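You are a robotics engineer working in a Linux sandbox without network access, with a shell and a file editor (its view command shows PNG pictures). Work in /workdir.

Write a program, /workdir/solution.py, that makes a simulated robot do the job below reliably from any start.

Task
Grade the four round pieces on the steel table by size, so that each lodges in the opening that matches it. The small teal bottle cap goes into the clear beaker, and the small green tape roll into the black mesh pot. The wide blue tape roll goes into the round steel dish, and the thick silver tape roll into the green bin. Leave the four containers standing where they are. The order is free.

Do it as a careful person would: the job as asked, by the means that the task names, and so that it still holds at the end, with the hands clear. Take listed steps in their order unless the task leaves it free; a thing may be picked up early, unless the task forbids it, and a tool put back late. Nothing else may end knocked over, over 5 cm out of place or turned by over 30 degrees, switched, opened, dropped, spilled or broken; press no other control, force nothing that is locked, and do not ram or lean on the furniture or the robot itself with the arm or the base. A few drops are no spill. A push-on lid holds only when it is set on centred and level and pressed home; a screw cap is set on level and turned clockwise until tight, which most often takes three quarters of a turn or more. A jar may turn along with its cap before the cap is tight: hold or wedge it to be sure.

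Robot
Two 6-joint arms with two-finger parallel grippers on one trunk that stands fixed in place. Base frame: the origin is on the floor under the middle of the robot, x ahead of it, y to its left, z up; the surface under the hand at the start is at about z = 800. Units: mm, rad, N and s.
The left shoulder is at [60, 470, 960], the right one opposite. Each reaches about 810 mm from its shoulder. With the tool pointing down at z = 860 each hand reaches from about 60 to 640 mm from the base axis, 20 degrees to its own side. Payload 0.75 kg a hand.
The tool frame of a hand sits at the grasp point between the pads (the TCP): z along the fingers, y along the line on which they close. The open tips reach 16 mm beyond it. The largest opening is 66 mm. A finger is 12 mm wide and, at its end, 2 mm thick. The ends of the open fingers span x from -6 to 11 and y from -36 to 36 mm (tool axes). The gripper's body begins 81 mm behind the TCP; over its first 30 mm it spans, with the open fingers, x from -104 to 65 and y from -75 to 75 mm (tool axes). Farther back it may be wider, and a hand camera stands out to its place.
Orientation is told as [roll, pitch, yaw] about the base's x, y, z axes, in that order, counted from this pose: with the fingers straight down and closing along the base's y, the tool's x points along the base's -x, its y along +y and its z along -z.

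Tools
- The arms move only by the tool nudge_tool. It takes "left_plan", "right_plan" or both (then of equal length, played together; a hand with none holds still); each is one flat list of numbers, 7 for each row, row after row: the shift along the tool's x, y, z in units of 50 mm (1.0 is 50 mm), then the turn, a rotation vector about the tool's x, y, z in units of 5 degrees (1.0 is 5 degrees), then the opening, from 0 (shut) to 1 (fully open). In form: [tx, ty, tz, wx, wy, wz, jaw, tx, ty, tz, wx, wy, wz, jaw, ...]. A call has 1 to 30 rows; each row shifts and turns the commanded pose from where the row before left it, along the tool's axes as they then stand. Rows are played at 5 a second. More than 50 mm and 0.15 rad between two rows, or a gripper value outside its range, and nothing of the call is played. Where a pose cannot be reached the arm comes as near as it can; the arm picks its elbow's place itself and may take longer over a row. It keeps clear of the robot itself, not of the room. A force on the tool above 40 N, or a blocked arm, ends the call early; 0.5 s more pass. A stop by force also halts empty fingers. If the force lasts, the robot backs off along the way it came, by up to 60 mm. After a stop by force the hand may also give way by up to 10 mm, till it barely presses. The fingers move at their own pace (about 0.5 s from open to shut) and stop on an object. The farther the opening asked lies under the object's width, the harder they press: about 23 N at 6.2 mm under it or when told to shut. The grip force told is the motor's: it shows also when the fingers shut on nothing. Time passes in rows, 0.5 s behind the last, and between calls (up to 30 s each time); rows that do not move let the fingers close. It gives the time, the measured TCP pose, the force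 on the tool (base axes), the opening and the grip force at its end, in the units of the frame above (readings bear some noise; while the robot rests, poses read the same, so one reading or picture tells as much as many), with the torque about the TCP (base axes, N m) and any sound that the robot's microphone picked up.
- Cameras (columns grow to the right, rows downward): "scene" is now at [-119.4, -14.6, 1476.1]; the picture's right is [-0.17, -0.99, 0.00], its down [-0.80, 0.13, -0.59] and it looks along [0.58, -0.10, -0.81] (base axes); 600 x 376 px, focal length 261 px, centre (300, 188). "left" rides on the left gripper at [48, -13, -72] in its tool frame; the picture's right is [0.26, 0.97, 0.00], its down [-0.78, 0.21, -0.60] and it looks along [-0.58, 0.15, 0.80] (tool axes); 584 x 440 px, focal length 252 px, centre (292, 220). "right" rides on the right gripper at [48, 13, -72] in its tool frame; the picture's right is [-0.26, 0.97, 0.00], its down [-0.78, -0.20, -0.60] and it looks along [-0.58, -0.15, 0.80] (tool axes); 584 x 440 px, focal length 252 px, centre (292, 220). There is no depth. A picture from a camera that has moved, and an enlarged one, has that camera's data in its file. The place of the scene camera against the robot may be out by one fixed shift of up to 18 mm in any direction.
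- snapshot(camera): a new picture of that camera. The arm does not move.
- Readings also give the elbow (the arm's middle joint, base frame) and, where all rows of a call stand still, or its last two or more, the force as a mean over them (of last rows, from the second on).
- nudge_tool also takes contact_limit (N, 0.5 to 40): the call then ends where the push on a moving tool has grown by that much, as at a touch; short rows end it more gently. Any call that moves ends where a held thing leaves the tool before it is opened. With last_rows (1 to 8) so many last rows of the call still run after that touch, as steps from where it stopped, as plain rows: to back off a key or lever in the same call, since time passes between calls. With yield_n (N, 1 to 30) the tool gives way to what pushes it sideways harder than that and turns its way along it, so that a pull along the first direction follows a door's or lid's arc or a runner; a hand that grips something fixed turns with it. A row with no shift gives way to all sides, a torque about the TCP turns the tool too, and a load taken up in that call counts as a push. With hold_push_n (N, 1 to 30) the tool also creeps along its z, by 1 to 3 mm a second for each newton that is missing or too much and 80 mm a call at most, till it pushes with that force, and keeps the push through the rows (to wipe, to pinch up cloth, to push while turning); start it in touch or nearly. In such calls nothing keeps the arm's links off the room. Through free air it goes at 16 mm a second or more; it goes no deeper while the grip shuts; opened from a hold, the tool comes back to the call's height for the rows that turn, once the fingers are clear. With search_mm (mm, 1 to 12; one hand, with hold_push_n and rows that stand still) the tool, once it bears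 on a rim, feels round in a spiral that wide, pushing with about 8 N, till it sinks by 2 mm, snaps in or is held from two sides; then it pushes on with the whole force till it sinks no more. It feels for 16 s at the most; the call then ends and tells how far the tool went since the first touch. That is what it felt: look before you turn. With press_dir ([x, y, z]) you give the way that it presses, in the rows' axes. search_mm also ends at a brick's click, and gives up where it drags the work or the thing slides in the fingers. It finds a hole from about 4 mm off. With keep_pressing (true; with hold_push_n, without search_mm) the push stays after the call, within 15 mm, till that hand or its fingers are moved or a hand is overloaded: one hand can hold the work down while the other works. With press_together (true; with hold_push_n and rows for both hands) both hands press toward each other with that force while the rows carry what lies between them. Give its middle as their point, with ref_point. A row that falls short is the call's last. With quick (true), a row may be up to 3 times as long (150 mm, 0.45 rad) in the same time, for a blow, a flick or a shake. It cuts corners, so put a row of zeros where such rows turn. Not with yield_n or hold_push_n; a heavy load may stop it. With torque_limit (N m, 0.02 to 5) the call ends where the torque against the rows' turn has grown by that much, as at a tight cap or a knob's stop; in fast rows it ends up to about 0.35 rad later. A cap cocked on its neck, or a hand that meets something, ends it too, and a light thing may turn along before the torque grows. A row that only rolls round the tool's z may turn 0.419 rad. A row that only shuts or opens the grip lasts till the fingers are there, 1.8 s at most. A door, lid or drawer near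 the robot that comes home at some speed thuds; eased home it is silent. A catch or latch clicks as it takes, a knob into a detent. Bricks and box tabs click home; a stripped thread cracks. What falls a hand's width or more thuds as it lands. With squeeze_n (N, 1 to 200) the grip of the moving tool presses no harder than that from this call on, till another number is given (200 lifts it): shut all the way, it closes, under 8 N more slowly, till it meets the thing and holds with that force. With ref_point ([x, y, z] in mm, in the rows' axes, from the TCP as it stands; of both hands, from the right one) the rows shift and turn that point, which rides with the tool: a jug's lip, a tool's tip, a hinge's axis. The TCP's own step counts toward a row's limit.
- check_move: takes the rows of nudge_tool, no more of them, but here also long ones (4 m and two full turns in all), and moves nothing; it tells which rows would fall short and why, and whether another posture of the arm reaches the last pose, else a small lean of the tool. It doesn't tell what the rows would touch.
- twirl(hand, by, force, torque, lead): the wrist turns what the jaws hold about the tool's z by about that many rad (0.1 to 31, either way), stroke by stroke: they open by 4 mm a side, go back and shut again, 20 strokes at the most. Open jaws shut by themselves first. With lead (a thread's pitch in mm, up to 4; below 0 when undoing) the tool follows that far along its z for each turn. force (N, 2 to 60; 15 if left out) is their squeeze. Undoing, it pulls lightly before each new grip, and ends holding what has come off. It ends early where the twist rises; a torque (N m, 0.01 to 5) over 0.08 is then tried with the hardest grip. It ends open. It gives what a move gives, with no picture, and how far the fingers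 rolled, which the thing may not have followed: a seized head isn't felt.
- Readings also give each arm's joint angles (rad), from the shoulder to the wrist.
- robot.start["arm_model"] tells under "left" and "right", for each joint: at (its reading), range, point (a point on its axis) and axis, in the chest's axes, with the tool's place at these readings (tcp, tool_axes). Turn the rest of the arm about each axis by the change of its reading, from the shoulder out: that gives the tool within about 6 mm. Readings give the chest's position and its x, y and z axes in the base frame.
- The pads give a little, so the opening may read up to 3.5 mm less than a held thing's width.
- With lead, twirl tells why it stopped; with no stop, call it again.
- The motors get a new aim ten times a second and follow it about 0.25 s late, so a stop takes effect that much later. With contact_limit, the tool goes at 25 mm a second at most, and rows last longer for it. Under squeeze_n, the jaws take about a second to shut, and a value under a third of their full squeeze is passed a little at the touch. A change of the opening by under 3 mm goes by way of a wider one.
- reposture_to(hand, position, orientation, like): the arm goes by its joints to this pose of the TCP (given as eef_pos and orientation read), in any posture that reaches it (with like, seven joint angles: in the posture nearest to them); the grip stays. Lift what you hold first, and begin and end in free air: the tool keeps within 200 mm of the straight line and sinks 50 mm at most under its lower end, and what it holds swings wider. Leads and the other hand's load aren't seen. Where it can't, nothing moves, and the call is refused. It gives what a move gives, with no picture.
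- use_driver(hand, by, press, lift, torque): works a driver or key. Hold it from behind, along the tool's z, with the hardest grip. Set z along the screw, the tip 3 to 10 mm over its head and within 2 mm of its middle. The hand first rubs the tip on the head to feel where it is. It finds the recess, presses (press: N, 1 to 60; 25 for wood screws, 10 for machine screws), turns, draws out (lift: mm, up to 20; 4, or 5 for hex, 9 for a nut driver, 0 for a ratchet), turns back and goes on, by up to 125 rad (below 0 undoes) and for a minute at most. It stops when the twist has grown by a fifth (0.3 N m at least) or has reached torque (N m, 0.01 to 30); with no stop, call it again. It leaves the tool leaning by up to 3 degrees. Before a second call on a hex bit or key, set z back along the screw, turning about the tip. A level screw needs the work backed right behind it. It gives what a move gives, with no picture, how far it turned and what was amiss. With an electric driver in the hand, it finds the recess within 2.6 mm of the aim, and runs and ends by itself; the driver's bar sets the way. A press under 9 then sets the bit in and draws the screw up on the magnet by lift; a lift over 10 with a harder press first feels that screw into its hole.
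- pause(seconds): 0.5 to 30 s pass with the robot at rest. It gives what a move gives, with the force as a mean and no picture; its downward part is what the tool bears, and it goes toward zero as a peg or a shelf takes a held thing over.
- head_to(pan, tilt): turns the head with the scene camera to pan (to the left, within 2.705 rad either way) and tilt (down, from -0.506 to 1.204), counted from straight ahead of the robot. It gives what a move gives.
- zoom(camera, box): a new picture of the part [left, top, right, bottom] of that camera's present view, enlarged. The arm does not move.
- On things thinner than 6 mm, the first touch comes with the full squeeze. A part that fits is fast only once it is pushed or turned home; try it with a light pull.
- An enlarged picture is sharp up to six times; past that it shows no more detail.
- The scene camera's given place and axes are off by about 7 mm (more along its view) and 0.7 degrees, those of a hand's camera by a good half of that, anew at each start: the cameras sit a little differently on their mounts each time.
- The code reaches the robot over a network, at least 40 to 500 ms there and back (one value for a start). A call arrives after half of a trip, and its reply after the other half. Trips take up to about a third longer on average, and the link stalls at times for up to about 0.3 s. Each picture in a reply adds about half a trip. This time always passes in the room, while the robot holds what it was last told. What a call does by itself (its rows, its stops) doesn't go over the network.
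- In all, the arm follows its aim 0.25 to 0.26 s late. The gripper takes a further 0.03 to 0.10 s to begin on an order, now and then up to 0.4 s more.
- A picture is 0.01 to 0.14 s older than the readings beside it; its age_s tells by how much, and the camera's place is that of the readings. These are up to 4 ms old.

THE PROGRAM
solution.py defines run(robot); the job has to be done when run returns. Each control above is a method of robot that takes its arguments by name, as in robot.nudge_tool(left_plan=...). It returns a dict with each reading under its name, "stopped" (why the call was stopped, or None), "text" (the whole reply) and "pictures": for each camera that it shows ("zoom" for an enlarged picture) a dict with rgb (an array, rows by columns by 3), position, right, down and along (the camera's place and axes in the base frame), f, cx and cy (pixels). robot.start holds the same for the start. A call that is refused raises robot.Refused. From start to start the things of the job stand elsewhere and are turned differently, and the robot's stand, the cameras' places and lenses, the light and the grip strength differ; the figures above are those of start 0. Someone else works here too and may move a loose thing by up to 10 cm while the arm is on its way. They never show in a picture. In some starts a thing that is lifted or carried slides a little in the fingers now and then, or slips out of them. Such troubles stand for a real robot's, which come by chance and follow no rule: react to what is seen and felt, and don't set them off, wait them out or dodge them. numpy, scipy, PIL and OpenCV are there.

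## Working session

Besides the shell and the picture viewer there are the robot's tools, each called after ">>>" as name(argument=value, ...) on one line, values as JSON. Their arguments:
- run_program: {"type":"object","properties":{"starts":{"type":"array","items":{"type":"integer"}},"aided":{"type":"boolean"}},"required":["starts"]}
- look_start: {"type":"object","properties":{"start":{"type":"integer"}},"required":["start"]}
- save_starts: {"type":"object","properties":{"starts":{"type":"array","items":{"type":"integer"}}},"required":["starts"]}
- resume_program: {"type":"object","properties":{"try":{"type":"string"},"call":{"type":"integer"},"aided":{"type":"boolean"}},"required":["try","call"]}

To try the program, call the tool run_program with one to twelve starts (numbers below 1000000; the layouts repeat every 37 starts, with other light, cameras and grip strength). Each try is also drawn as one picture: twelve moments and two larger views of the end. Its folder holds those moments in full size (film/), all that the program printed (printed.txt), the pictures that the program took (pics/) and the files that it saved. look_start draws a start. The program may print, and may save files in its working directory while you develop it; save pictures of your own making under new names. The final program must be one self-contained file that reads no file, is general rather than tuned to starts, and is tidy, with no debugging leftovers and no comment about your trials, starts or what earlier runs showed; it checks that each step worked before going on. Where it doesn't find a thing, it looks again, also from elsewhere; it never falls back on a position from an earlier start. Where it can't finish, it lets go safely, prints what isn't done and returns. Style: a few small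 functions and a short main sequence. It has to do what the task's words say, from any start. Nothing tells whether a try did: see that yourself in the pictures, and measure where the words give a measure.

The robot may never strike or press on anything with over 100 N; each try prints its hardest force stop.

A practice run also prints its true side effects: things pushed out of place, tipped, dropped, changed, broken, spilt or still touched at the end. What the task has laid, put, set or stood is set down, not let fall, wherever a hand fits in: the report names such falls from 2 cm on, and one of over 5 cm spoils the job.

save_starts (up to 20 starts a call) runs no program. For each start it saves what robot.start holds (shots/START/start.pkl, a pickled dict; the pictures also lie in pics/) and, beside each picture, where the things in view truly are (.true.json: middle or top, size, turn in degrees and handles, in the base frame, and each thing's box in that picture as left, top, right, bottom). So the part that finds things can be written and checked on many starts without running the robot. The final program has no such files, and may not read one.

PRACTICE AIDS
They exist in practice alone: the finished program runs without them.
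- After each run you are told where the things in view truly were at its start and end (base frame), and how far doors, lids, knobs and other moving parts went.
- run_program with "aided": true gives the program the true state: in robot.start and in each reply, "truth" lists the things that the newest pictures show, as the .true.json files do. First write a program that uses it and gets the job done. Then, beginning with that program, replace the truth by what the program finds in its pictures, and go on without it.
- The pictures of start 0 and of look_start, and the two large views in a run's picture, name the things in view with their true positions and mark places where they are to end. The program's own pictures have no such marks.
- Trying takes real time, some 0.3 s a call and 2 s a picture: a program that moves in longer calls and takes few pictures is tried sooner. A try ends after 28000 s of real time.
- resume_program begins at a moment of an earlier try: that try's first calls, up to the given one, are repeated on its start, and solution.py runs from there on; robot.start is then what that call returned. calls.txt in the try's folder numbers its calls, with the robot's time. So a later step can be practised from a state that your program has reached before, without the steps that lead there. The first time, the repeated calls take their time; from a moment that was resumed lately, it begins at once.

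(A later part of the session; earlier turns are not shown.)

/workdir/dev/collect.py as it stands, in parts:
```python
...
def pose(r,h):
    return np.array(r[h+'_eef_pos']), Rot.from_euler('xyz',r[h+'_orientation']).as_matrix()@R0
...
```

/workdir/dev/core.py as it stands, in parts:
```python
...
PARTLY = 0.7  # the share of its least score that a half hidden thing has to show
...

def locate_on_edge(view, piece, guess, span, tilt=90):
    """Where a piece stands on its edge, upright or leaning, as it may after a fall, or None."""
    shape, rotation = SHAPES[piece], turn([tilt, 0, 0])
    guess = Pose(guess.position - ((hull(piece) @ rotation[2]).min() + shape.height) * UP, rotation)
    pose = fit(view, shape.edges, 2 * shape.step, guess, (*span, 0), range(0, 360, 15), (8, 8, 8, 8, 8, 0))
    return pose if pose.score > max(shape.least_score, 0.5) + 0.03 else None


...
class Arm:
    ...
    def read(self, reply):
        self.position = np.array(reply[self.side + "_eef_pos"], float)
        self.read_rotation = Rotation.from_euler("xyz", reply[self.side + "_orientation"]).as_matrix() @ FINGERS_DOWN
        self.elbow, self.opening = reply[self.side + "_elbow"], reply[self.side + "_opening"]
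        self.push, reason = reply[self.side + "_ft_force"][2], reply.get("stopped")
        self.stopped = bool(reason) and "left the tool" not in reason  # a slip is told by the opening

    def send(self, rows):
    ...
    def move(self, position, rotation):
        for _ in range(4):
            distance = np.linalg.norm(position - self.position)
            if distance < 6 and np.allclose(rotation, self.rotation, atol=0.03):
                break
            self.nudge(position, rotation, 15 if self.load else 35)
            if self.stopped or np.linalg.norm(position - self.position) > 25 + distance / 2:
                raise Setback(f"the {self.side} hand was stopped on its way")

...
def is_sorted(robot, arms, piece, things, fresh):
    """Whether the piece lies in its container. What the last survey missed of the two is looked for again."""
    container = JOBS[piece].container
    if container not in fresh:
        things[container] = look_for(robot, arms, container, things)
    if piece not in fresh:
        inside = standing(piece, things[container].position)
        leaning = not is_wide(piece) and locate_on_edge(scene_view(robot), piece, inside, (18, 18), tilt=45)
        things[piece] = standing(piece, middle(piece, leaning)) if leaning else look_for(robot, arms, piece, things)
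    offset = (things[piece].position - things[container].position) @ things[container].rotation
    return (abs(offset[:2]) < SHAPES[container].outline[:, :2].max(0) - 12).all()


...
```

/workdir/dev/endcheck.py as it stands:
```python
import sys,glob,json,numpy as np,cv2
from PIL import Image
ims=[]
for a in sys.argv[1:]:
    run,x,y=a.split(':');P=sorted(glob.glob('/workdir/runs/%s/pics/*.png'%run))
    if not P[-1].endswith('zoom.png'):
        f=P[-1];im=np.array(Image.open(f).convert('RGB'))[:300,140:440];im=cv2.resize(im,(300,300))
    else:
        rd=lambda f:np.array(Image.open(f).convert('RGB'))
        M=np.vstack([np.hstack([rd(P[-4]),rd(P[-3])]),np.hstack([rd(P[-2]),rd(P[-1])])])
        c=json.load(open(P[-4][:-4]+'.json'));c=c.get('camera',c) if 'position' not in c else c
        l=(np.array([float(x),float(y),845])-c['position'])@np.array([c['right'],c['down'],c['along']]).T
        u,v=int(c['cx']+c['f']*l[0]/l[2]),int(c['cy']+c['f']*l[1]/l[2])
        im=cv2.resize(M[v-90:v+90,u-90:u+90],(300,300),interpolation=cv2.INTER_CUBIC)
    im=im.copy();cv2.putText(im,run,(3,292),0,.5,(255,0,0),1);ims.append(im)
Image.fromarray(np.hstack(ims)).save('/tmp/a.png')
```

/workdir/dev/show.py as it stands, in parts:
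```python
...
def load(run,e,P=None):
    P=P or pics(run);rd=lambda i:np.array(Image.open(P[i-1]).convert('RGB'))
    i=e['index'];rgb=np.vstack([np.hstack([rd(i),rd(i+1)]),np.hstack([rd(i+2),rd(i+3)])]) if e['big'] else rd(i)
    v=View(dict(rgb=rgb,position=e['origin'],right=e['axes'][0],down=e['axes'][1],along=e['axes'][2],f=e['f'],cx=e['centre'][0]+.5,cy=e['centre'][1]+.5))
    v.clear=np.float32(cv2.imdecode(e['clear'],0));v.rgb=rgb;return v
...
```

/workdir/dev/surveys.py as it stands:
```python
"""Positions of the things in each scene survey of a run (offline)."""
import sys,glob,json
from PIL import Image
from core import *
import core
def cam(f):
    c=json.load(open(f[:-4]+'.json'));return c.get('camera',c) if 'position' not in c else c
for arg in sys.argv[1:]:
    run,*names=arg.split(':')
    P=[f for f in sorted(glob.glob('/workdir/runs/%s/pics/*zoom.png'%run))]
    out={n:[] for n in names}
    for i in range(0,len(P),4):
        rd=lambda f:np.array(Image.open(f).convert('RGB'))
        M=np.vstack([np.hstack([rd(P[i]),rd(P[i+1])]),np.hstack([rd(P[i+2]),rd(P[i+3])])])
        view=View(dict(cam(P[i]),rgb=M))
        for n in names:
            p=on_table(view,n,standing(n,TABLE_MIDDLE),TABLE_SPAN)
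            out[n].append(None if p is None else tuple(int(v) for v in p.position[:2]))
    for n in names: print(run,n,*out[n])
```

>>> run_program(starts=[2047,2048,2049,2050,2051,2052,2053,2054,2055,2056,2057,2058])

```text
start 2047: the program ran to its end; ended at 435 s after 246 calls; force stops 0; side effects: none; picture: runs/042_start2047/film.png
truly, at the start (base frame, mm): lid middle [300.0, -12.0, 812.0], turned -90.0 degrees; lab beaker middle [531.0, -78.0, 847.0], turned -67.0 degrees; insulating tape middle [299.0, -108.0, 809.0], turned 125.0 degrees; pen pot middle [402.0, -86.0, 849.0], turned -79.0 degrees; masking tape middle [268.0, 161.0, 812.0], turned -3.0 degrees; steel parts dish middle [454.0, 247.0, 821.0], turned 100.0 degrees; duct tape middle [270.0, -335.0, 824.0], turned -79.0 degrees; green parts bin middle [506.0, -332.0, 862.0], turned 107.0 degrees
truly, at the end (base frame, mm): lab beaker middle [532.0, -78.0, 847.0], turned -66.0 degrees; insulating tape middle [403.0, -85.0, 813.0], turned 49.0 degrees; pen pot middle [403.0, -84.0, 849.0], turned -80.0 degrees; masking tape middle [455.0, 251.0, 826.0], turned 14.0 degrees; steel parts dish middle [454.0, 247.0, 821.0], turned 100.0 degrees; duct tape middle [469.0, -349.0, 828.0], turned 177.0 degrees; green parts bin middle [506.0, -332.0, 862.0], turned 107.0 degrees
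Setback: the blue roll is no longer under the hand.
Setback: the blue roll slipped out of the fingers.
Setback: the left hand was stopped on its way.

start 2048: the program ran to its end; ended at 260 s after 173 calls; force stops 0; side effects: none; picture: runs/042_start2048/film.png
truly, at the start (base frame, mm): lid middle [300.0, 3.0, 812.0], turned -90.0 degrees; lab beaker middle [521.0, -44.0, 847.0], turned 6.0 degrees; insulating tape middle [246.0, -108.0, 809.0], turned 83.0 degrees; pen pot middle [392.0, -91.0, 849.0], turned -170.0 degrees; masking tape middle [308.0, 188.0, 812.0], turned -102.0 degrees; steel parts dish middle [603.0, 155.0, 821.0], turned 43.0 degrees; duct tape middle [299.0, -365.0, 824.0], turned -82.0 degrees; green parts bin middle [529.0, -338.0, 862.0], turned -34.0 degrees
truly, at the end (base frame, mm): lab beaker middle [521.0, -44.0, 847.0], turned 6.0 degrees; insulating tape middle [391.0, -89.0, 813.0], turned 22.0 degrees; pen pot middle [392.0, -91.0, 849.0], turned -170.0 degrees; masking tape middle [606.0, 155.0, 826.0], turned -112.0 degrees; steel parts dish middle [603.0, 155.0, 821.0], turned 43.0 degrees; duct tape middle [523.0, -354.0, 828.0], turned -148.0 degrees; green parts bin middle [529.0, -338.0, 862.0], turned -34.0 degrees

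start 2049: the program ran to its end; ended at 247 s after 170 calls; force stops 0; side effects: none; picture: runs/042_start2049/film.png
truly, at the start (base frame, mm): lid middle [350.0, -42.0, 812.0], turned -90.0 degrees; lab beaker middle [583.0, -33.0, 847.0], turned 150.0 degrees; insulating tape middle [343.0, -120.0, 809.0], turned 135.0 degrees; pen pot middle [454.0, -163.0, 849.0], turned -18.0 degrees; masking tape middle [341.0, 120.0, 812.0], turned -47.0 degrees; steel parts dish middle [543.0, 154.0, 821.0], turned -176.0 degrees; duct tape middle [344.0, -448.0, 824.0], turned 44.0 degrees; green parts bin middle [534.0, -345.0, 862.0], turned 1.0 degrees
truly, at the end (base frame, mm): lid middle [588.0, -28.0, 816.0], turned -105.0 degrees; lab beaker middle [583.0, -33.0, 847.0], turned 150.0 degrees; insulating tape middle [453.0, -167.0, 813.0], turned 35.0 degrees; pen pot middle [454.0, -162.0, 849.0], turned -18.0 degrees; masking tape middle [541.0, 157.0, 826.0], turned -54.0 degrees; steel parts dish middle [543.0, 154.0, 821.0], turned -176.0 degrees; duct tape middle [539.0, -382.0, 828.0], turned 43.0 degrees; green parts bin middle [534.0, -345.0, 862.0], turned 1.0 degrees

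start 2050: the program ran to its end; ended at 273 s after 162 calls; force stops 0; side effects: none; picture: runs/042_start2050/film.png
truly, at the start (base frame, mm): lid middle [300.0, 50.0, 812.0], turned -90.0 degrees; lab beaker middle [397.0, 74.0, 847.0], turned -162.0 degrees; insulating tape middle [277.0, -116.0, 809.0], turned 174.0 degrees; pen pot middle [507.0, -49.0, 849.0], turned -131.0 degrees; masking tape middle [277.0, 231.0, 812.0], turned -151.0 degrees; steel parts dish middle [578.0, 162.0, 821.0], turned 84.0 degrees; duct tape middle [296.0, -286.0, 824.0], turned -10.0 degrees; green parts bin middle [508.0, -323.0, 862.0], turned 82.0 degrees
truly, at the end (base frame, mm): lid middle [402.0, 67.0, 816.0], turned -125.0 degrees; lab beaker middle [397.0, 74.0, 847.0], turned -162.0 degrees; insulating tape middle [508.0, -46.0, 813.0], turned 84.0 degrees; pen pot middle [507.0, -48.0, 849.0], turned -131.0 degrees; masking tape middle [580.0, 165.0, 826.0], turned -163.0 degrees; steel parts dish middle [578.0, 162.0, 821.0], turned 84.0 degrees; duct tape middle [510.0, -320.0, 828.0], turned 32.0 degrees; green parts bin middle [508.0, -323.0, 862.0], turned 82.0 degrees

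start 2051: the program ran to its end; ended at 266 s after 187 calls; force stops 0; side effects: none; picture: runs/042_start2051/film.png
truly, at the start (base frame, mm): lid middle [400.0, 14.0, 812.0], turned -90.0 degrees; lab beaker middle [527.0, 109.0, 847.0], turned 83.0 degrees; insulating tape middle [413.0, -81.0, 809.0], turned -151.0 degrees; pen pot middle [639.0, -45.0, 849.0], turned 164.0 degrees; masking tape middle [441.0, 233.0, 812.0], turned -8.0 degrees; steel parts dish middle [710.0, 126.0, 821.0], turned -43.0 degrees; duct tape middle [383.0, -316.0, 824.0], turned -112.0 degrees; green parts bin middle [594.0, -425.0, 862.0], turned -176.0 degrees
truly, at the end (base frame, mm): lid middle [537.0, 112.0, 816.0], turned -58.0 degrees; lab beaker middle [527.0, 110.0, 847.0], turned 83.0 degrees; insulating tape middle [638.0, -43.0, 813.0], turned 177.0 degrees; pen pot middle [638.0, -43.0, 849.0], turned 164.0 degrees; masking tape middle [715.0, 126.0, 826.0], turned -37.0 degrees; steel parts dish middle [710.0, 126.0, 821.0], turned -43.0 degrees; duct tape middle [601.0, -459.0, 828.0], turned -163.0 degrees; green parts bin middle [594.0, -425.0, 862.0], turned -176.0 degrees

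start 2052: the program ran to its end; ended at 287 s after 191 calls; force stops 0; side effects: none; picture: runs/042_start2052/film.png
truly, at the start (base frame, mm): lid middle [300.0, -57.0, 812.0], turned -90.0 degrees; lab beaker middle [524.0, -141.0, 847.0], turned -107.0 degrees; insulating tape middle [301.0, -142.0, 809.0], turned 14.0 degrees; pen pot middle [443.0, -26.0, 849.0], turned -57.0 degrees; masking tape middle [288.0, 92.0, 812.0], turned 13.0 degrees; steel parts dish middle [464.0, 227.0, 821.0], turned 89.0 degrees; duct tape middle [298.0, -421.0, 824.0], turned 17.0 degrees; green parts bin middle [543.0, -482.0, 862.0], turned 7.0 degrees
truly, at the end (base frame, mm): lab beaker middle [524.0, -141.0, 847.0], turned -107.0 degrees; insulating tape middle [446.0, -23.0, 813.0], turned -88.0 degrees; pen pot middle [444.0, -25.0, 849.0], turned -57.0 degrees; masking tape middle [468.0, 232.0, 826.0], turned 30.0 degrees; steel parts dish middle [464.0, 228.0, 821.0], turned 88.0 degrees; duct tape middle [539.0, -482.0, 828.0], turned 7.0 degrees; green parts bin middle [543.0, -482.0, 862.0], turned 7.0 degrees
Setback: the green roll is no longer under the hand.

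start 2053: the program ran to its end; ended at 270 s after 173 calls; force stops 0; side effects: none; picture: runs/042_start2053/film.png
truly, at the start (base frame, mm): lid middle [350.0, 114.0, 812.0], turned -90.0 degrees; lab beaker middle [560.0, 122.0, 847.0], turned 73.0 degrees; insulating tape middle [331.0, 17.0, 809.0], turned -45.0 degrees; pen pot middle [448.0, 72.0, 849.0], turned 64.0 degrees; masking tape middle [356.0, 212.0, 812.0], turned 79.0 degrees; steel parts dish middle [520.0, 264.0, 821.0], turned -90.0 degrees; duct tape middle [334.0, -149.0, 824.0], turned -69.0 degrees; green parts bin middle [532.0, -173.0, 862.0], turned 4.0 degrees
truly, at the end (base frame, mm): lid middle [569.0, 122.0, 816.0], turned -88.0 degrees; lab beaker middle [560.0, 123.0, 847.0], turned 73.0 degrees; insulating tape middle [450.0, 69.0, 813.0], turned 41.0 degrees; pen pot middle [448.0, 71.0, 849.0], turned 64.0 degrees; masking tape middle [519.0, 268.0, 826.0], turned 98.0 degrees; steel parts dish middle [520.0, 264.0, 821.0], turned -90.0 degrees; duct tape middle [533.0, -178.0, 828.0], turned -114.0 degrees; green parts bin middle [532.0, -173.0, 862.0], turned 4.0 degrees

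start 2054: the program ran to its end; ended at 248 s after 176 calls; force stops 0; side effects: none; picture: runs/042_start2054/film.png
truly, at the start (base frame, mm): lid middle [350.0, -52.0, 812.0], turned -90.0 degrees; lab beaker middle [593.0, -39.0, 847.0], turned 8.0 degrees; insulating tape middle [431.0, -45.0, 809.0], turned -139.0 degrees; pen pot middle [538.0, -153.0, 849.0], turned -9.0 degrees; masking tape middle [356.0, 97.0, 812.0], turned -49.0 degrees; steel parts dish middle [581.0, 161.0, 821.0], turned -135.0 degrees; duct tape middle [331.0, -429.0, 824.0], turned -27.0 degrees; green parts bin middle [547.0, -389.0, 862.0], turned -165.0 degrees
truly, at the end (base frame, mm): lab beaker middle [593.0, -39.0, 847.0], turned 8.0 degrees; insulating tape middle [538.0, -147.0, 813.0], turned 150.0 degrees; pen pot middle [539.0, -151.0, 849.0], turned -9.0 degrees; masking tape middle [585.0, 164.0, 826.0], turned -42.0 degrees; steel parts dish middle [581.0, 161.0, 821.0], turned -135.0 degrees; duct tape middle [556.0, -425.0, 828.0], turned -41.0 degrees; green parts bin middle [547.0, -389.0, 862.0], turned -165.0 degrees

start 2055: the program ran to its end; ended at 287 s after 177 calls; force stops 0; side effects: none; picture: runs/042_start2055/film.png
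truly, at the start (base frame, mm): lid middle [400.0, -77.0, 812.0], turned -90.0 degrees; lab beaker middle [609.0, -78.0, 847.0], turned -113.0 degrees; insulating tape middle [366.0, -170.0, 809.0], turned -131.0 degrees; pen pot middle [597.0, -190.0, 849.0], turned -9.0 degrees; masking tape middle [380.0, 172.0, 812.0], turned -8.0 degrees; steel parts dish middle [604.0, 78.0, 821.0], turned -93.0 degrees; duct tape middle [390.0, -452.0, 824.0], turned -57.0 degrees; green parts bin middle [595.0, -457.0, 862.0], turned -167.0 degrees
truly, at the end (base frame, mm): lab beaker middle [609.0, -78.0, 847.0], turned -113.0 degrees; insulating tape middle [600.0, -191.0, 813.0], turned 108.0 degrees; pen pot middle [597.0, -190.0, 849.0], turned -8.0 degrees; masking tape middle [609.0, 79.0, 826.0], turned -42.0 degrees; steel parts dish middle [604.0, 78.0, 821.0], turned -93.0 degrees; duct tape middle [596.0, -473.0, 828.0], turned -75.0 degrees; green parts bin middle [595.0, -457.0, 862.0], turned -167.0 degrees

start 2056: the program ran to its end; ended at 330 s after 183 calls; force stops 0; side effects: none; picture: runs/042_start2056/film.png
truly, at the start (base frame, mm): lid middle [350.0, 71.0, 812.0], turned -90.0 degrees; lab beaker middle [447.0, 73.0, 847.0], turned 31.0 degrees; insulating tape middle [348.0, -108.0, 809.0], turned -91.0 degrees; pen pot middle [453.0, -46.0, 849.0], turned 66.0 degrees; masking tape middle [354.0, 255.0, 812.0], turned 110.0 degrees; steel parts dish middle [593.0, 265.0, 821.0], turned -98.0 degrees; duct tape middle [335.0, -336.0, 824.0], turned -98.0 degrees; green parts bin middle [546.0, -257.0, 862.0], turned 0.0 degrees
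truly, at the end (base frame, mm): lid middle [450.0, 74.0, 816.0], turned -114.0 degrees; lab beaker middle [447.0, 73.0, 847.0], turned 31.0 degrees; insulating tape middle [378.0, -18.0, 813.0], turned -146.0 degrees; pen pot middle [379.0, -20.0, 849.0], turned 65.0 degrees; masking tape middle [597.0, 268.0, 826.0], turned 107.0 degrees; steel parts dish middle [593.0, 265.0, 821.0], turned -98.0 degrees; duct tape middle [548.0, -296.0, 828.0], turned -147.0 degrees; green parts bin middle [546.0, -257.0, 862.0], turned 0.0 degrees
Setback: the right hand does not find the pot where it was seen.

start 2057: the program ran to its end; ended at 283 s after 175 calls; force stops 0; side effects: none; picture: runs/042_start2057/film.png
truly, at the start (base frame, mm): lid middle [350.0, 0.0, 812.0], turned -90.0 degrees; lab beaker middle [544.0, -6.0, 847.0], turned 15.0 degrees; insulating tape middle [378.0, -200.0, 809.0], turned 180.0 degrees; pen pot middle [575.0, -119.0, 849.0], turned 25.0 degrees; masking tape middle [429.0, 175.0, 812.0], turned -91.0 degrees; steel parts dish middle [597.0, 173.0, 821.0], turned 8.0 degrees; duct tape middle [343.0, -390.0, 824.0], turned -4.0 degrees; green parts bin middle [544.0, -377.0, 862.0], turned 162.0 degrees
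truly, at the end (base frame, mm): lab beaker middle [544.0, -6.0, 847.0], turned 15.0 degrees; insulating tape middle [579.0, -120.0, 813.0], turned 93.0 degrees; pen pot middle [575.0, -118.0, 849.0], turned 25.0 degrees; masking tape middle [599.0, 178.0, 826.0], turned -93.0 degrees; steel parts dish middle [597.0, 173.0, 821.0], turned 8.0 degrees; duct tape middle [537.0, -410.0, 828.0], turned -49.0 degrees; green parts bin middle [544.0, -377.0, 862.0], turned 162.0 degrees

start 2058: the program ran to its end; ended at 245 s after 170 calls; force stops 0; side effects: none; picture: runs/042_start2058/film.png
truly, at the start (base frame, mm): lid middle [350.0, 83.0, 812.0], turned -90.0 degrees; lab beaker middle [494.0, 87.0, 847.0], turned -139.0 degrees; insulating tape middle [324.0, -36.0, 809.0], turned -123.0 degrees; pen pot middle [579.0, -44.0, 849.0], turned 170.0 degrees; masking tape middle [353.0, 307.0, 812.0], turned -162.0 degrees; steel parts dish middle [581.0, 307.0, 821.0], turned -85.0 degrees; duct tape middle [336.0, -239.0, 824.0], turned -85.0 degrees; green parts bin middle [510.0, -227.0, 862.0], turned 0.0 degrees
truly, at the end (base frame, mm): lid middle [494.0, 86.0, 816.0], turned -78.0 degrees; lab beaker middle [494.0, 87.0, 847.0], turned -139.0 degrees; insulating tape middle [577.0, -45.0, 813.0], turned 135.0 degrees; pen pot middle [579.0, -45.0, 849.0], turned 170.0 degrees; masking tape middle [581.0, 308.0, 826.0], turned 149.0 degrees; steel parts dish middle [581.0, 307.0, 821.0], turned -85.0 degrees; duct tape middle [510.0, -264.0, 828.0], turned -145.0 degrees; green parts bin middle [510.0, -227.0, 862.0], turned 0.0 degrees
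```

```bash
cd /workdir; python3 dev/endcheck.py 042_start2047:532:-78 042_start2048:521:-44 042_start2052:524:-141 042_start2054:593:-39 042_start2055:609:-78 042_start2057:544:-6 036_start999:506:-70 036_start1002:457:-79 036_start1005:596:-62; sed -n 55,125p runs/042_start2047/calls.txt | awk '{printf "%s:%s:%s ", $1,$2,substr($4,1,1)}'; echo; sed -n 85,115p runs/042_start2056/calls.txt | awk '{printf "%s:%s:%s ", $1,$2,substr($4,1,1)}'; echo; cd dev; python3 surveys.py "042_start2056:pot" "036_start1003:pot"
```

```text
55:95.2:n 56:95.5:s 57:99.0:n 58:102.7:n 59:104.2:n 60:104.5:s 61:107.2:n 62:107.5:s 63:110.2:n 64:111.8:n 65:113.4:n 66:114.8:n 67:115.2:s 68:117.4:n 69:120.3:n 70:121.5:n 71:121.8:z 72:122.3:z 73:122.8:z 74:123.3:z 75:135.4:n 76:136.7:n 77:137.0:s 78:140.0:n 79:141.2:n 80:141.6:s 81:144.0:n 82:145.7:n 83:147.3:n 84:148.8:n 85:149.1:s 86:150.8:n 87:151.1:s 88:153.1:n 89:154.8:n 90:156.0:n 91:157.6:n 92:159.9:n 93:160.9:n 94:162.5:n 95:163.8:n 96:167.0:n 97:167.3:z 98:167.8:z 99:168.3:z 100:168.8:z 101:180.8:n 102:182.2:n 103:182.6:s 104:185.4:n 105:186.7:n 106:187.0:s 107:189.6:n 108:191.2:n 109:192.8:n 110:194.3:n 111:194.6:s 112:196.3:n 113:196.6:s 114:198.7:n 115:200.3:n 116:201.6:n 117:203.2:n 118:205.5:n 119:209.9:n 120:211.1:n 121:212.5:n 122:212.8:s 123:214.5:n 124:214.8:s 125:215.6:z 
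85:150.5:z 86:151.2:z 87:151.7:z 88:153.7:n 89:155.4:n 90:157.1:n 91:158.4:n 92:160.1:n 93:162.0:n 94:165.7:n 95:167.1:n 96:167.5:z 97:168.0:z 98:168.6:z 99:169.1:z 100:183.1:n 101:184.4:n 102:184.8:s 103:189.1:n 104:190.5:n 105:190.8:z 106:191.4:z 107:192.2:z 108:192.8:z 109:205.7:n 110:207.0:n 111:207.4:s 112:209.7:n 113:210.0:s 114:213.9:n 115:215.7:n 
042_start2056 pot (454, -53) (454, -53) (454, -53) (454, -53) (454, -53) (381, -28) (380, -27) (380, -27)
036_start1003 pot (517, -50) (517, -50) (517, -50) (517, -50) (517, -50) (501, 23) (502, 22) (502, 22)
```

View /tmp/a.png

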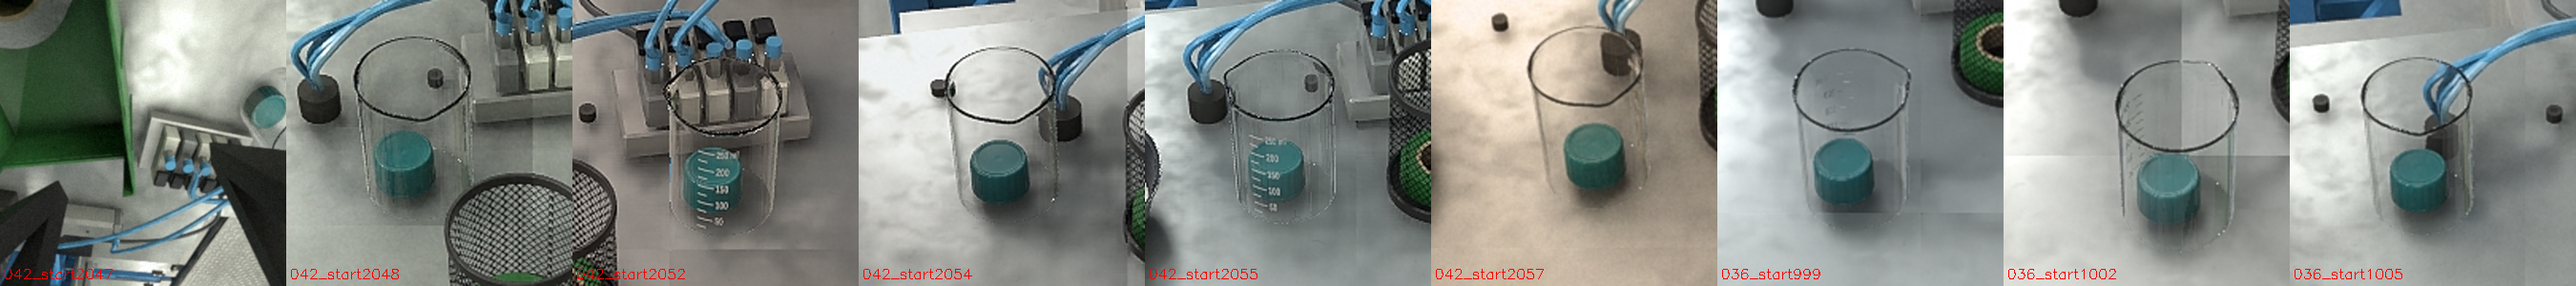

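```bash
cd /workdir; ls runs/042_start2047/pics | grep png | tail -14 | tr '\n' ' '; python3 - <<'E'
import glob,json,numpy as np,cv2
from PIL import Image
A=sorted(glob.glob('/workdir/runs/042_start2047/pics/*.png'))
P=[f for f in A if f.endswith('zoom.png')]
rd=lambda f:np.array(Image.open(f).convert('RGB'))
M=np.vstack([np.hstack([rd(P[-4]),rd(P[-3])]),np.hstack([rd(P[-2]),rd(P[-1])])])
c=json.load(open(P[-4][:-4]+'.json'));c=c.get('camera',c) if 'position' not in c else c
l=(np.array([532,-78,845])-c['position'])@np.array([c['right'],c['down'],c['along']]).T
u,v=int(c['cx']+c['f']*l[0]/l[2]),int(c['cy']+c['f']*l[1]/l[2])
ims=[cv2.resize(M[v-110:v+110,u-110:u+110],(440,440),interpolation=cv2.INTER_CUBIC)]+[rd(f) for f in A if f>P[-1]][:3]
Image.fromarray(np.hstack(ims)).save('/tmp/a.png')
E
cat > solution.py <<'E'
def run(robot):
    s = robot.start
    print({k: s[k] for k in s if k.startswith("left_") and "joint" not in k}, s["stopped"])
E
```

```text
247_zoom.png 248_zoom.png 249_zoom.png 250_zoom.png 253_right.png 259_right.png 262_zoom.png 263_zoom.png 264_zoom.png 265_zoom.png 267_right.png 271_right.png 276_right.png 280_right.png 
```

View /tmp/a.png

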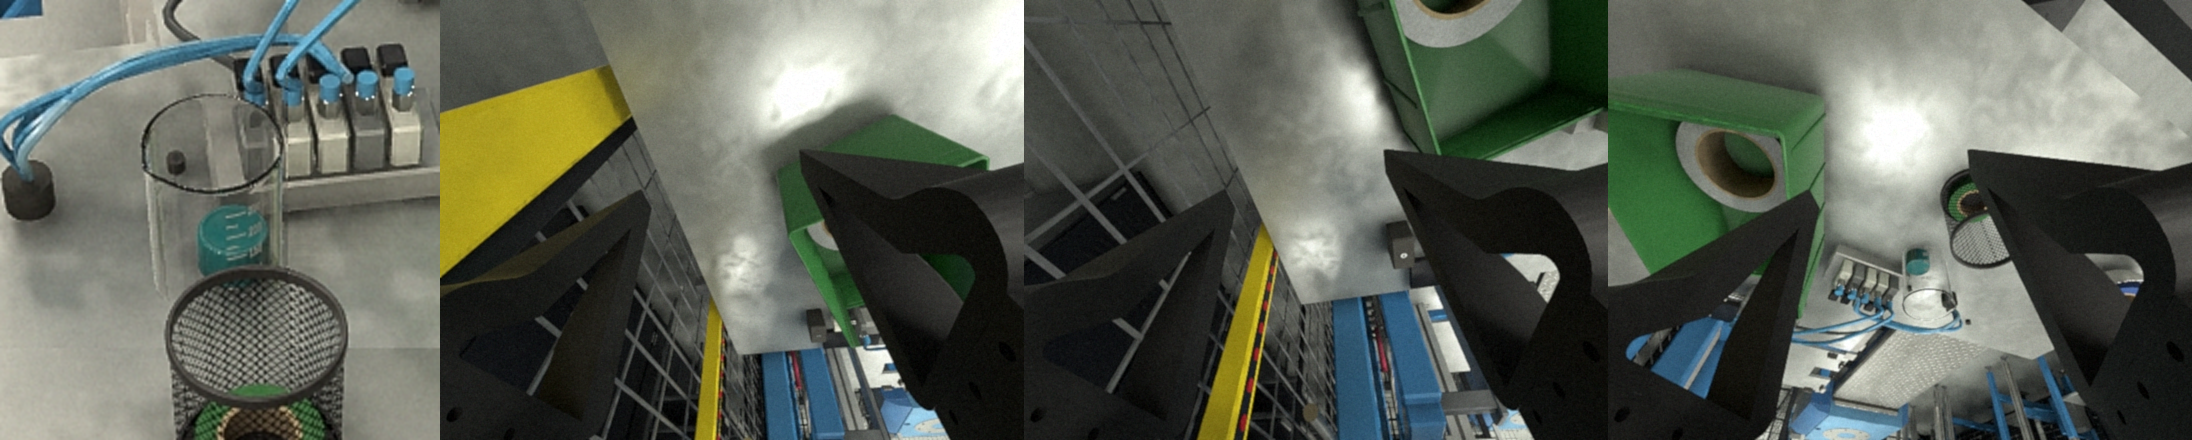

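>>> resume_program(try="042_start2047", call=94)

```text
start 2047: the program ran to its end; ended at 163 s after 0 calls; force stops 0; side effects: none; picture: runs/043_start2047/film.png
truly, at the start (base frame, mm): lid middle [300.0, -12.0, 812.0], turned -90.0 degrees; lab beaker middle [531.0, -78.0, 847.0], turned -67.0 degrees; insulating tape middle [299.0, -108.0, 809.0], turned 125.0 degrees; pen pot middle [402.0, -86.0, 849.0], turned -79.0 degrees; masking tape middle [268.0, 161.0, 812.0], turned -3.0 degrees; steel parts dish middle [454.0, 247.0, 821.0], turned 100.0 degrees; duct tape middle [270.0, -335.0, 824.0], turned -79.0 degrees; green parts bin middle [506.0, -332.0, 862.0], turned 107.0 degrees
truly, at the end (base frame, mm): lid middle [300.0, -12.0, 812.0], turned -90.0 degrees; lab beaker middle [531.0, -78.0, 847.0], turned -67.0 degrees; insulating tape middle [299.0, -108.0, 809.0], turned 125.0 degrees; pen pot middle [402.0, -86.0, 849.0], turned -79.0 degrees; masking tape middle [278.0, 74.0, 812.0], turned -9.0 degrees; steel parts dish middle [454.0, 247.0, 821.0], turned 100.0 degrees; duct tape middle [469.0, -349.0, 828.0], turned 177.0 degrees; green parts bin middle [506.0, -332.0, 862.0], turned 107.0 degrees
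{'left_eef_pos': [241.7, 59.5, 966.5], 'left_orientation': [-0.021, 0.035, -1.056], 'left_ft_force': [-1.7, 0.9, -8.8], 'left_wrist_torque': [-0.37, -0.16, 0.0], 'left_opening': 0.0, 'left_finger_force': 19.8, 'left_elbow': [126.8, 323.9, 1220.0]} None
```

>>> resume_program(try="042_start2047", call=95)

```text
start 2047: the program ran to its end; ended at 164 s after 0 calls; force stops 0; side effects: none; picture: runs/044_start2047/film.png
truly, at the start (base frame, mm): lid middle [300.0, -12.0, 812.0], turned -90.0 degrees; lab beaker middle [531.0, -78.0, 847.0], turned -67.0 degrees; insulating tape middle [299.0, -108.0, 809.0], turned 125.0 degrees; pen pot middle [402.0, -86.0, 849.0], turned -79.0 degrees; masking tape middle [268.0, 161.0, 812.0], turned -3.0 degrees; steel parts dish middle [454.0, 247.0, 821.0], turned 100.0 degrees; duct tape middle [270.0, -335.0, 824.0], turned -79.0 degrees; green parts bin middle [506.0, -332.0, 862.0], turned 107.0 degrees
truly, at the end (base frame, mm): lid middle [300.0, -12.0, 812.0], turned -90.0 degrees; lab beaker middle [531.0, -78.0, 847.0], turned -67.0 degrees; insulating tape middle [299.0, -108.0, 809.0], turned 125.0 degrees; pen pot middle [402.0, -86.0, 849.0], turned -79.0 degrees; masking tape middle [278.0, 74.0, 812.0], turned -9.0 degrees; steel parts dish middle [454.0, 247.0, 821.0], turned 100.0 degrees; duct tape middle [469.0, -349.0, 828.0], turned 177.0 degrees; green parts bin middle [506.0, -332.0, 862.0], turned 107.0 degrees
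{'left_eef_pos': [242.7, 57.6, 982.2], 'left_orientation': [-0.025, 0.002, -1.052], 'left_ft_force': [-1.9, 1.0, -9.2], 'left_wrist_torque': [-0.42, -0.24, 0.0], 'left_opening': 0.0, 'left_finger_force': 19.8, 'left_elbow': [123.8, 329.9, 1224.0]} None
```

>>> resume_program(try="042_start2047", call=93)

```text
start 2047: the program ran to its end; ended at 161 s after 0 calls; force stops 0; side effects: none; picture: runs/045_start2047/film.png
truly, at the start (base frame, mm): lid middle [300.0, -12.0, 812.0], turned -90.0 degrees; lab beaker middle [531.0, -78.0, 847.0], turned -67.0 degrees; insulating tape middle [299.0, -108.0, 809.0], turned 125.0 degrees; pen pot middle [402.0, -86.0, 849.0], turned -79.0 degrees; masking tape middle [268.0, 161.0, 812.0], turned -3.0 degrees; steel parts dish middle [454.0, 247.0, 821.0], turned 100.0 degrees; duct tape middle [270.0, -335.0, 824.0], turned -79.0 degrees; green parts bin middle [506.0, -332.0, 862.0], turned 107.0 degrees
truly, at the end (base frame, mm): lid middle [300.0, -12.0, 812.0], turned -90.0 degrees; lab beaker middle [531.0, -78.0, 847.0], turned -67.0 degrees; insulating tape middle [299.0, -108.0, 809.0], turned 125.0 degrees; pen pot middle [402.0, -86.0, 849.0], turned -79.0 degrees; masking tape middle [278.0, 74.0, 812.0], turned -9.0 degrees; steel parts dish middle [454.0, 247.0, 821.0], turned 100.0 degrees; duct tape middle [469.0, -349.0, 828.0], turned 177.0 degrees; green parts bin middle [506.0, -332.0, 862.0], turned 107.0 degrees
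{'left_eef_pos': [242.9, 57.8, 897.9], 'left_orientation': [-0.023, 0.003, -1.052], 'left_ft_force': [-5.6, 9.6, -2.8], 'left_wrist_torque': [-0.4, -0.29, 0.02], 'left_opening': 0.0, 'left_finger_force': 19.8, 'left_elbow': [131.8, 311.9, 1212.0]} stopped in row 1 (left hand): the held thing left the tool; the commanded pose is now the measured one
```

```bash
cd /workdir/dev; python3 - <<'E'
s=open('core.py').read()
def rep(a,b):
    global s
    assert s.count(a)==1,(a,s.count(a))
    s=s.replace(a,b)
rep('''        self.push, reason = reply[self.side + "_ft_force"][2], reply.get("stopped")
        self.stopped = bool(reason) and "left the tool" not in reason  # a slip is told by the opening
''','''        self.push, reason = reply[self.side + "_ft_force"][2], reply.get("stopped") or ""
        self.cut_by_slip = "left the tool" in reason  # may come a call late, so a slip is told by the opening
        self.stopped = bool(reason) and not self.cut_by_slip
''')
rep('''            if self.stopped or np.linalg.norm(position - self.position) > 25 + distance / 2:
''','''            fell_short = np.linalg.norm(position - self.position) > 25 + distance / 2
            if self.stopped or (fell_short and not self.cut_by_slip):
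''')
rep('def locate_on_edge(view, piece, guess, span, tilt=90):','def locate_on_edge(view, piece, guess, span, tilt=90, share=1.0):')
rep('''    return pose if pose.score > max(shape.least_score, 0.5) + 0.03 else None''','''    return pose if pose.score > share * (max(shape.least_score, 0.5) + 0.03) else None''')
rep('''inside, (18, 18), tilt=45)''','''inside, (18, 18), 45, PARTLY)''')
open('core.py','w').write(s)
E
cp core.py ../solution.py; cp core.py core_v9.py; awk 'length>120' core.py; python3 -m pyflakes core.py 2>&1 | head; diff core_v6.py core.py
```

```text
python3.13: No module named pyflakes
18a19,20
> TRUNK_FRONT, TRUNK_TOP = 160.0, 930.0  # a hand keeps clear of the robot's trunk beyond this x or above this z
> SHOULDER_RADIUS, SHOULDER_TOP = 100.0, 1020.0
354,357c356,359
< def locate_on_edge(view, piece, guess, span):
<     """Where a piece stands on its edge, as it may after a fall, or None."""
<     shape = SHAPES[piece]
<     guess = Pose(guess.position + (shape.outline.max() - shape.height) * UP, turn([90, 0, 0]))
---
> def locate_on_edge(view, piece, guess, span, tilt=90, share=1.0):
>     """Where a piece stands on its edge, upright or leaning, as it may after a fall, or None."""
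>     shape, rotation = SHAPES[piece], turn([tilt, 0, 0])
>     guess = Pose(guess.position - ((hull(piece) @ rotation[2]).min() + shape.height) * UP, rotation)
359c361
<     return pose if pose.score > max(shape.least_score, 0.5) + 0.03 else None
---
>     return pose if pose.score > share * (max(shape.least_score, 0.5) + 0.03) else None
409a412
>         self.failed_grasps = []
440,441c443,445
<         self.push, reason = reply[self.side + "_ft_force"][2], reply.get("stopped")
<         self.stopped = bool(reason) and "left the tool" not in reason  # a slip is told by the opening
---
>         self.push, reason = reply[self.side + "_ft_force"][2], reply.get("stopped") or ""
>         self.cut_by_slip = "left the tool" in reason  # may come a call late, so a slip is told by the opening
>         self.stopped = bool(reason) and not self.cut_by_slip
483c487,488
<             if self.stopped or np.linalg.norm(position - self.position) > 25 + distance / 2:
---
>             fell_short = np.linalg.norm(position - self.position) > 25 + distance / 2
>             if self.stopped or (fell_short and not self.cut_by_slip):
525,527c530,538
<     def strain(self, positions, rotations):
<         """A cost for poses near full stretch; endless beyond it and where the wrist would have to flip."""
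<         axis = rotations[..., 2]
---
>     def cramp(self, positions, rotation):
>         """How far the hand would reach into the room that the trunk and the shoulder need."""
>         x, y, z = np.moveaxis(positions[..., None, :] + self.body @ rotation.T, -1, 0)
>         shoulder = (SHOULDER_RADIUS - np.hypot(x - self.shoulder[0], y - self.shoulder[1])) * (z < SHOULDER_TOP)
>         return np.maximum((TRUNK_FRONT - x) * (z < TRUNK_TOP), shoulder).clip(0).max(-1)
> 
>     def strain(self, positions, rotation):
>         """A cost for poses that are cramped or near full stretch; endless beyond it and where the wrist would flip."""
>         axis = rotation[:, 2]
531,532c542,544
<         bend = (axis * wrist)[..., :2].sum(-1) / flat * np.sin(forearm) - axis[..., 2] * np.cos(forearm)
<         return np.where((distance < 586) & (bend > 0.25), 0.5 * np.maximum(distance - 560, 0), np.inf)
---
>         bend = (axis * wrist)[..., :2].sum(-1) / flat * np.sin(forearm) - axis[2] * np.cos(forearm)
>         cost = self.cramp(positions, rotation) + 0.5 * np.maximum(distance - 560, 0)
>         return np.where((distance < 586) & (bend > 0.25), cost, np.inf)
560c572
<     """The heights on the table, cell by square millimetre, with every thing grown sideways and upward."""
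---
>     """The heights on the table, cell by square millimetre, with every thing grown sideways and its top upward."""
568c580
<             for outline in (SHAPES[name].outline, *SHAPES[name].hollow):
---
>             for outline in (SHAPES[name].outline + upward * UP, *SHAPES[name].hollow):
570c582
<                 cv2.fillConvexPoly(heights, self.cells(points)[:, ::-1].copy(), points[:, 2].max() + upward)
---
>                 cv2.fillConvexPoly(heights, self.cells(points)[:, ::-1].copy(), points[:, 2].max())
634c646
<     return HeightMap(things, piece, 3.5, 0), HeightMap(things, piece, 13, 6)
---
>     return HeightMap(things, piece, 3.5, 5), HeightMap(things, piece, 13, 6)
652c664,667
<             options.append((strain + 20 * tight + roomy + 0.05 * abs(yaw) + 0.3 * lean, rotation))
---
>             failures = sum(np.linalg.norm(top - failed.position) < 30 and
>                            np.linalg.norm(turn_of(rotation @ failed.rotation.T)) < 25 for failed in arm.failed_grasps)
>             cost = strain + 20 * tight + roomy + 15 * failures + 0.05 * abs(yaw) + 0.3 * lean
>             options.append((cost if tight < 40 else np.inf, rotation))
718c733
<         if arm.lower(at_height(seen.position + offset(), height), rotation, 40) > 8:
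---
>         if arm.lower(at_height(seen.position + offset(), height), rotation, 40) > max(8, 0.7 * gap):
755a771
>     arm.failed_grasps.append(Pose(things[piece].position, rotation))  # till the piece is held
765a782
>     arm.failed_grasps.pop()
856c873
<     """Whether the piece lies in its container. What the last survey missed of the two is looked for by hand."""
---
>     """Whether the piece lies in its container. What the last survey missed of the two is looked for again."""
858,860c875,880
<     for name in (container, piece):
<         if name not in fresh:
<             things[name] = look_for(robot, arms, name, things)
---
>     if container not in fresh:
>         things[container] = look_for(robot, arms, container, things)
>     if piece not in fresh:
>         inside = standing(piece, things[container].position)
>         leaning = not is_wide(piece) and locate_on_edge(scene_view(robot), piece, inside, (18, 18), 45, PARTLY)
>         things[piece] = standing(piece, middle(piece, leaning)) if leaning else look_for(robot, arms, piece, things)
```

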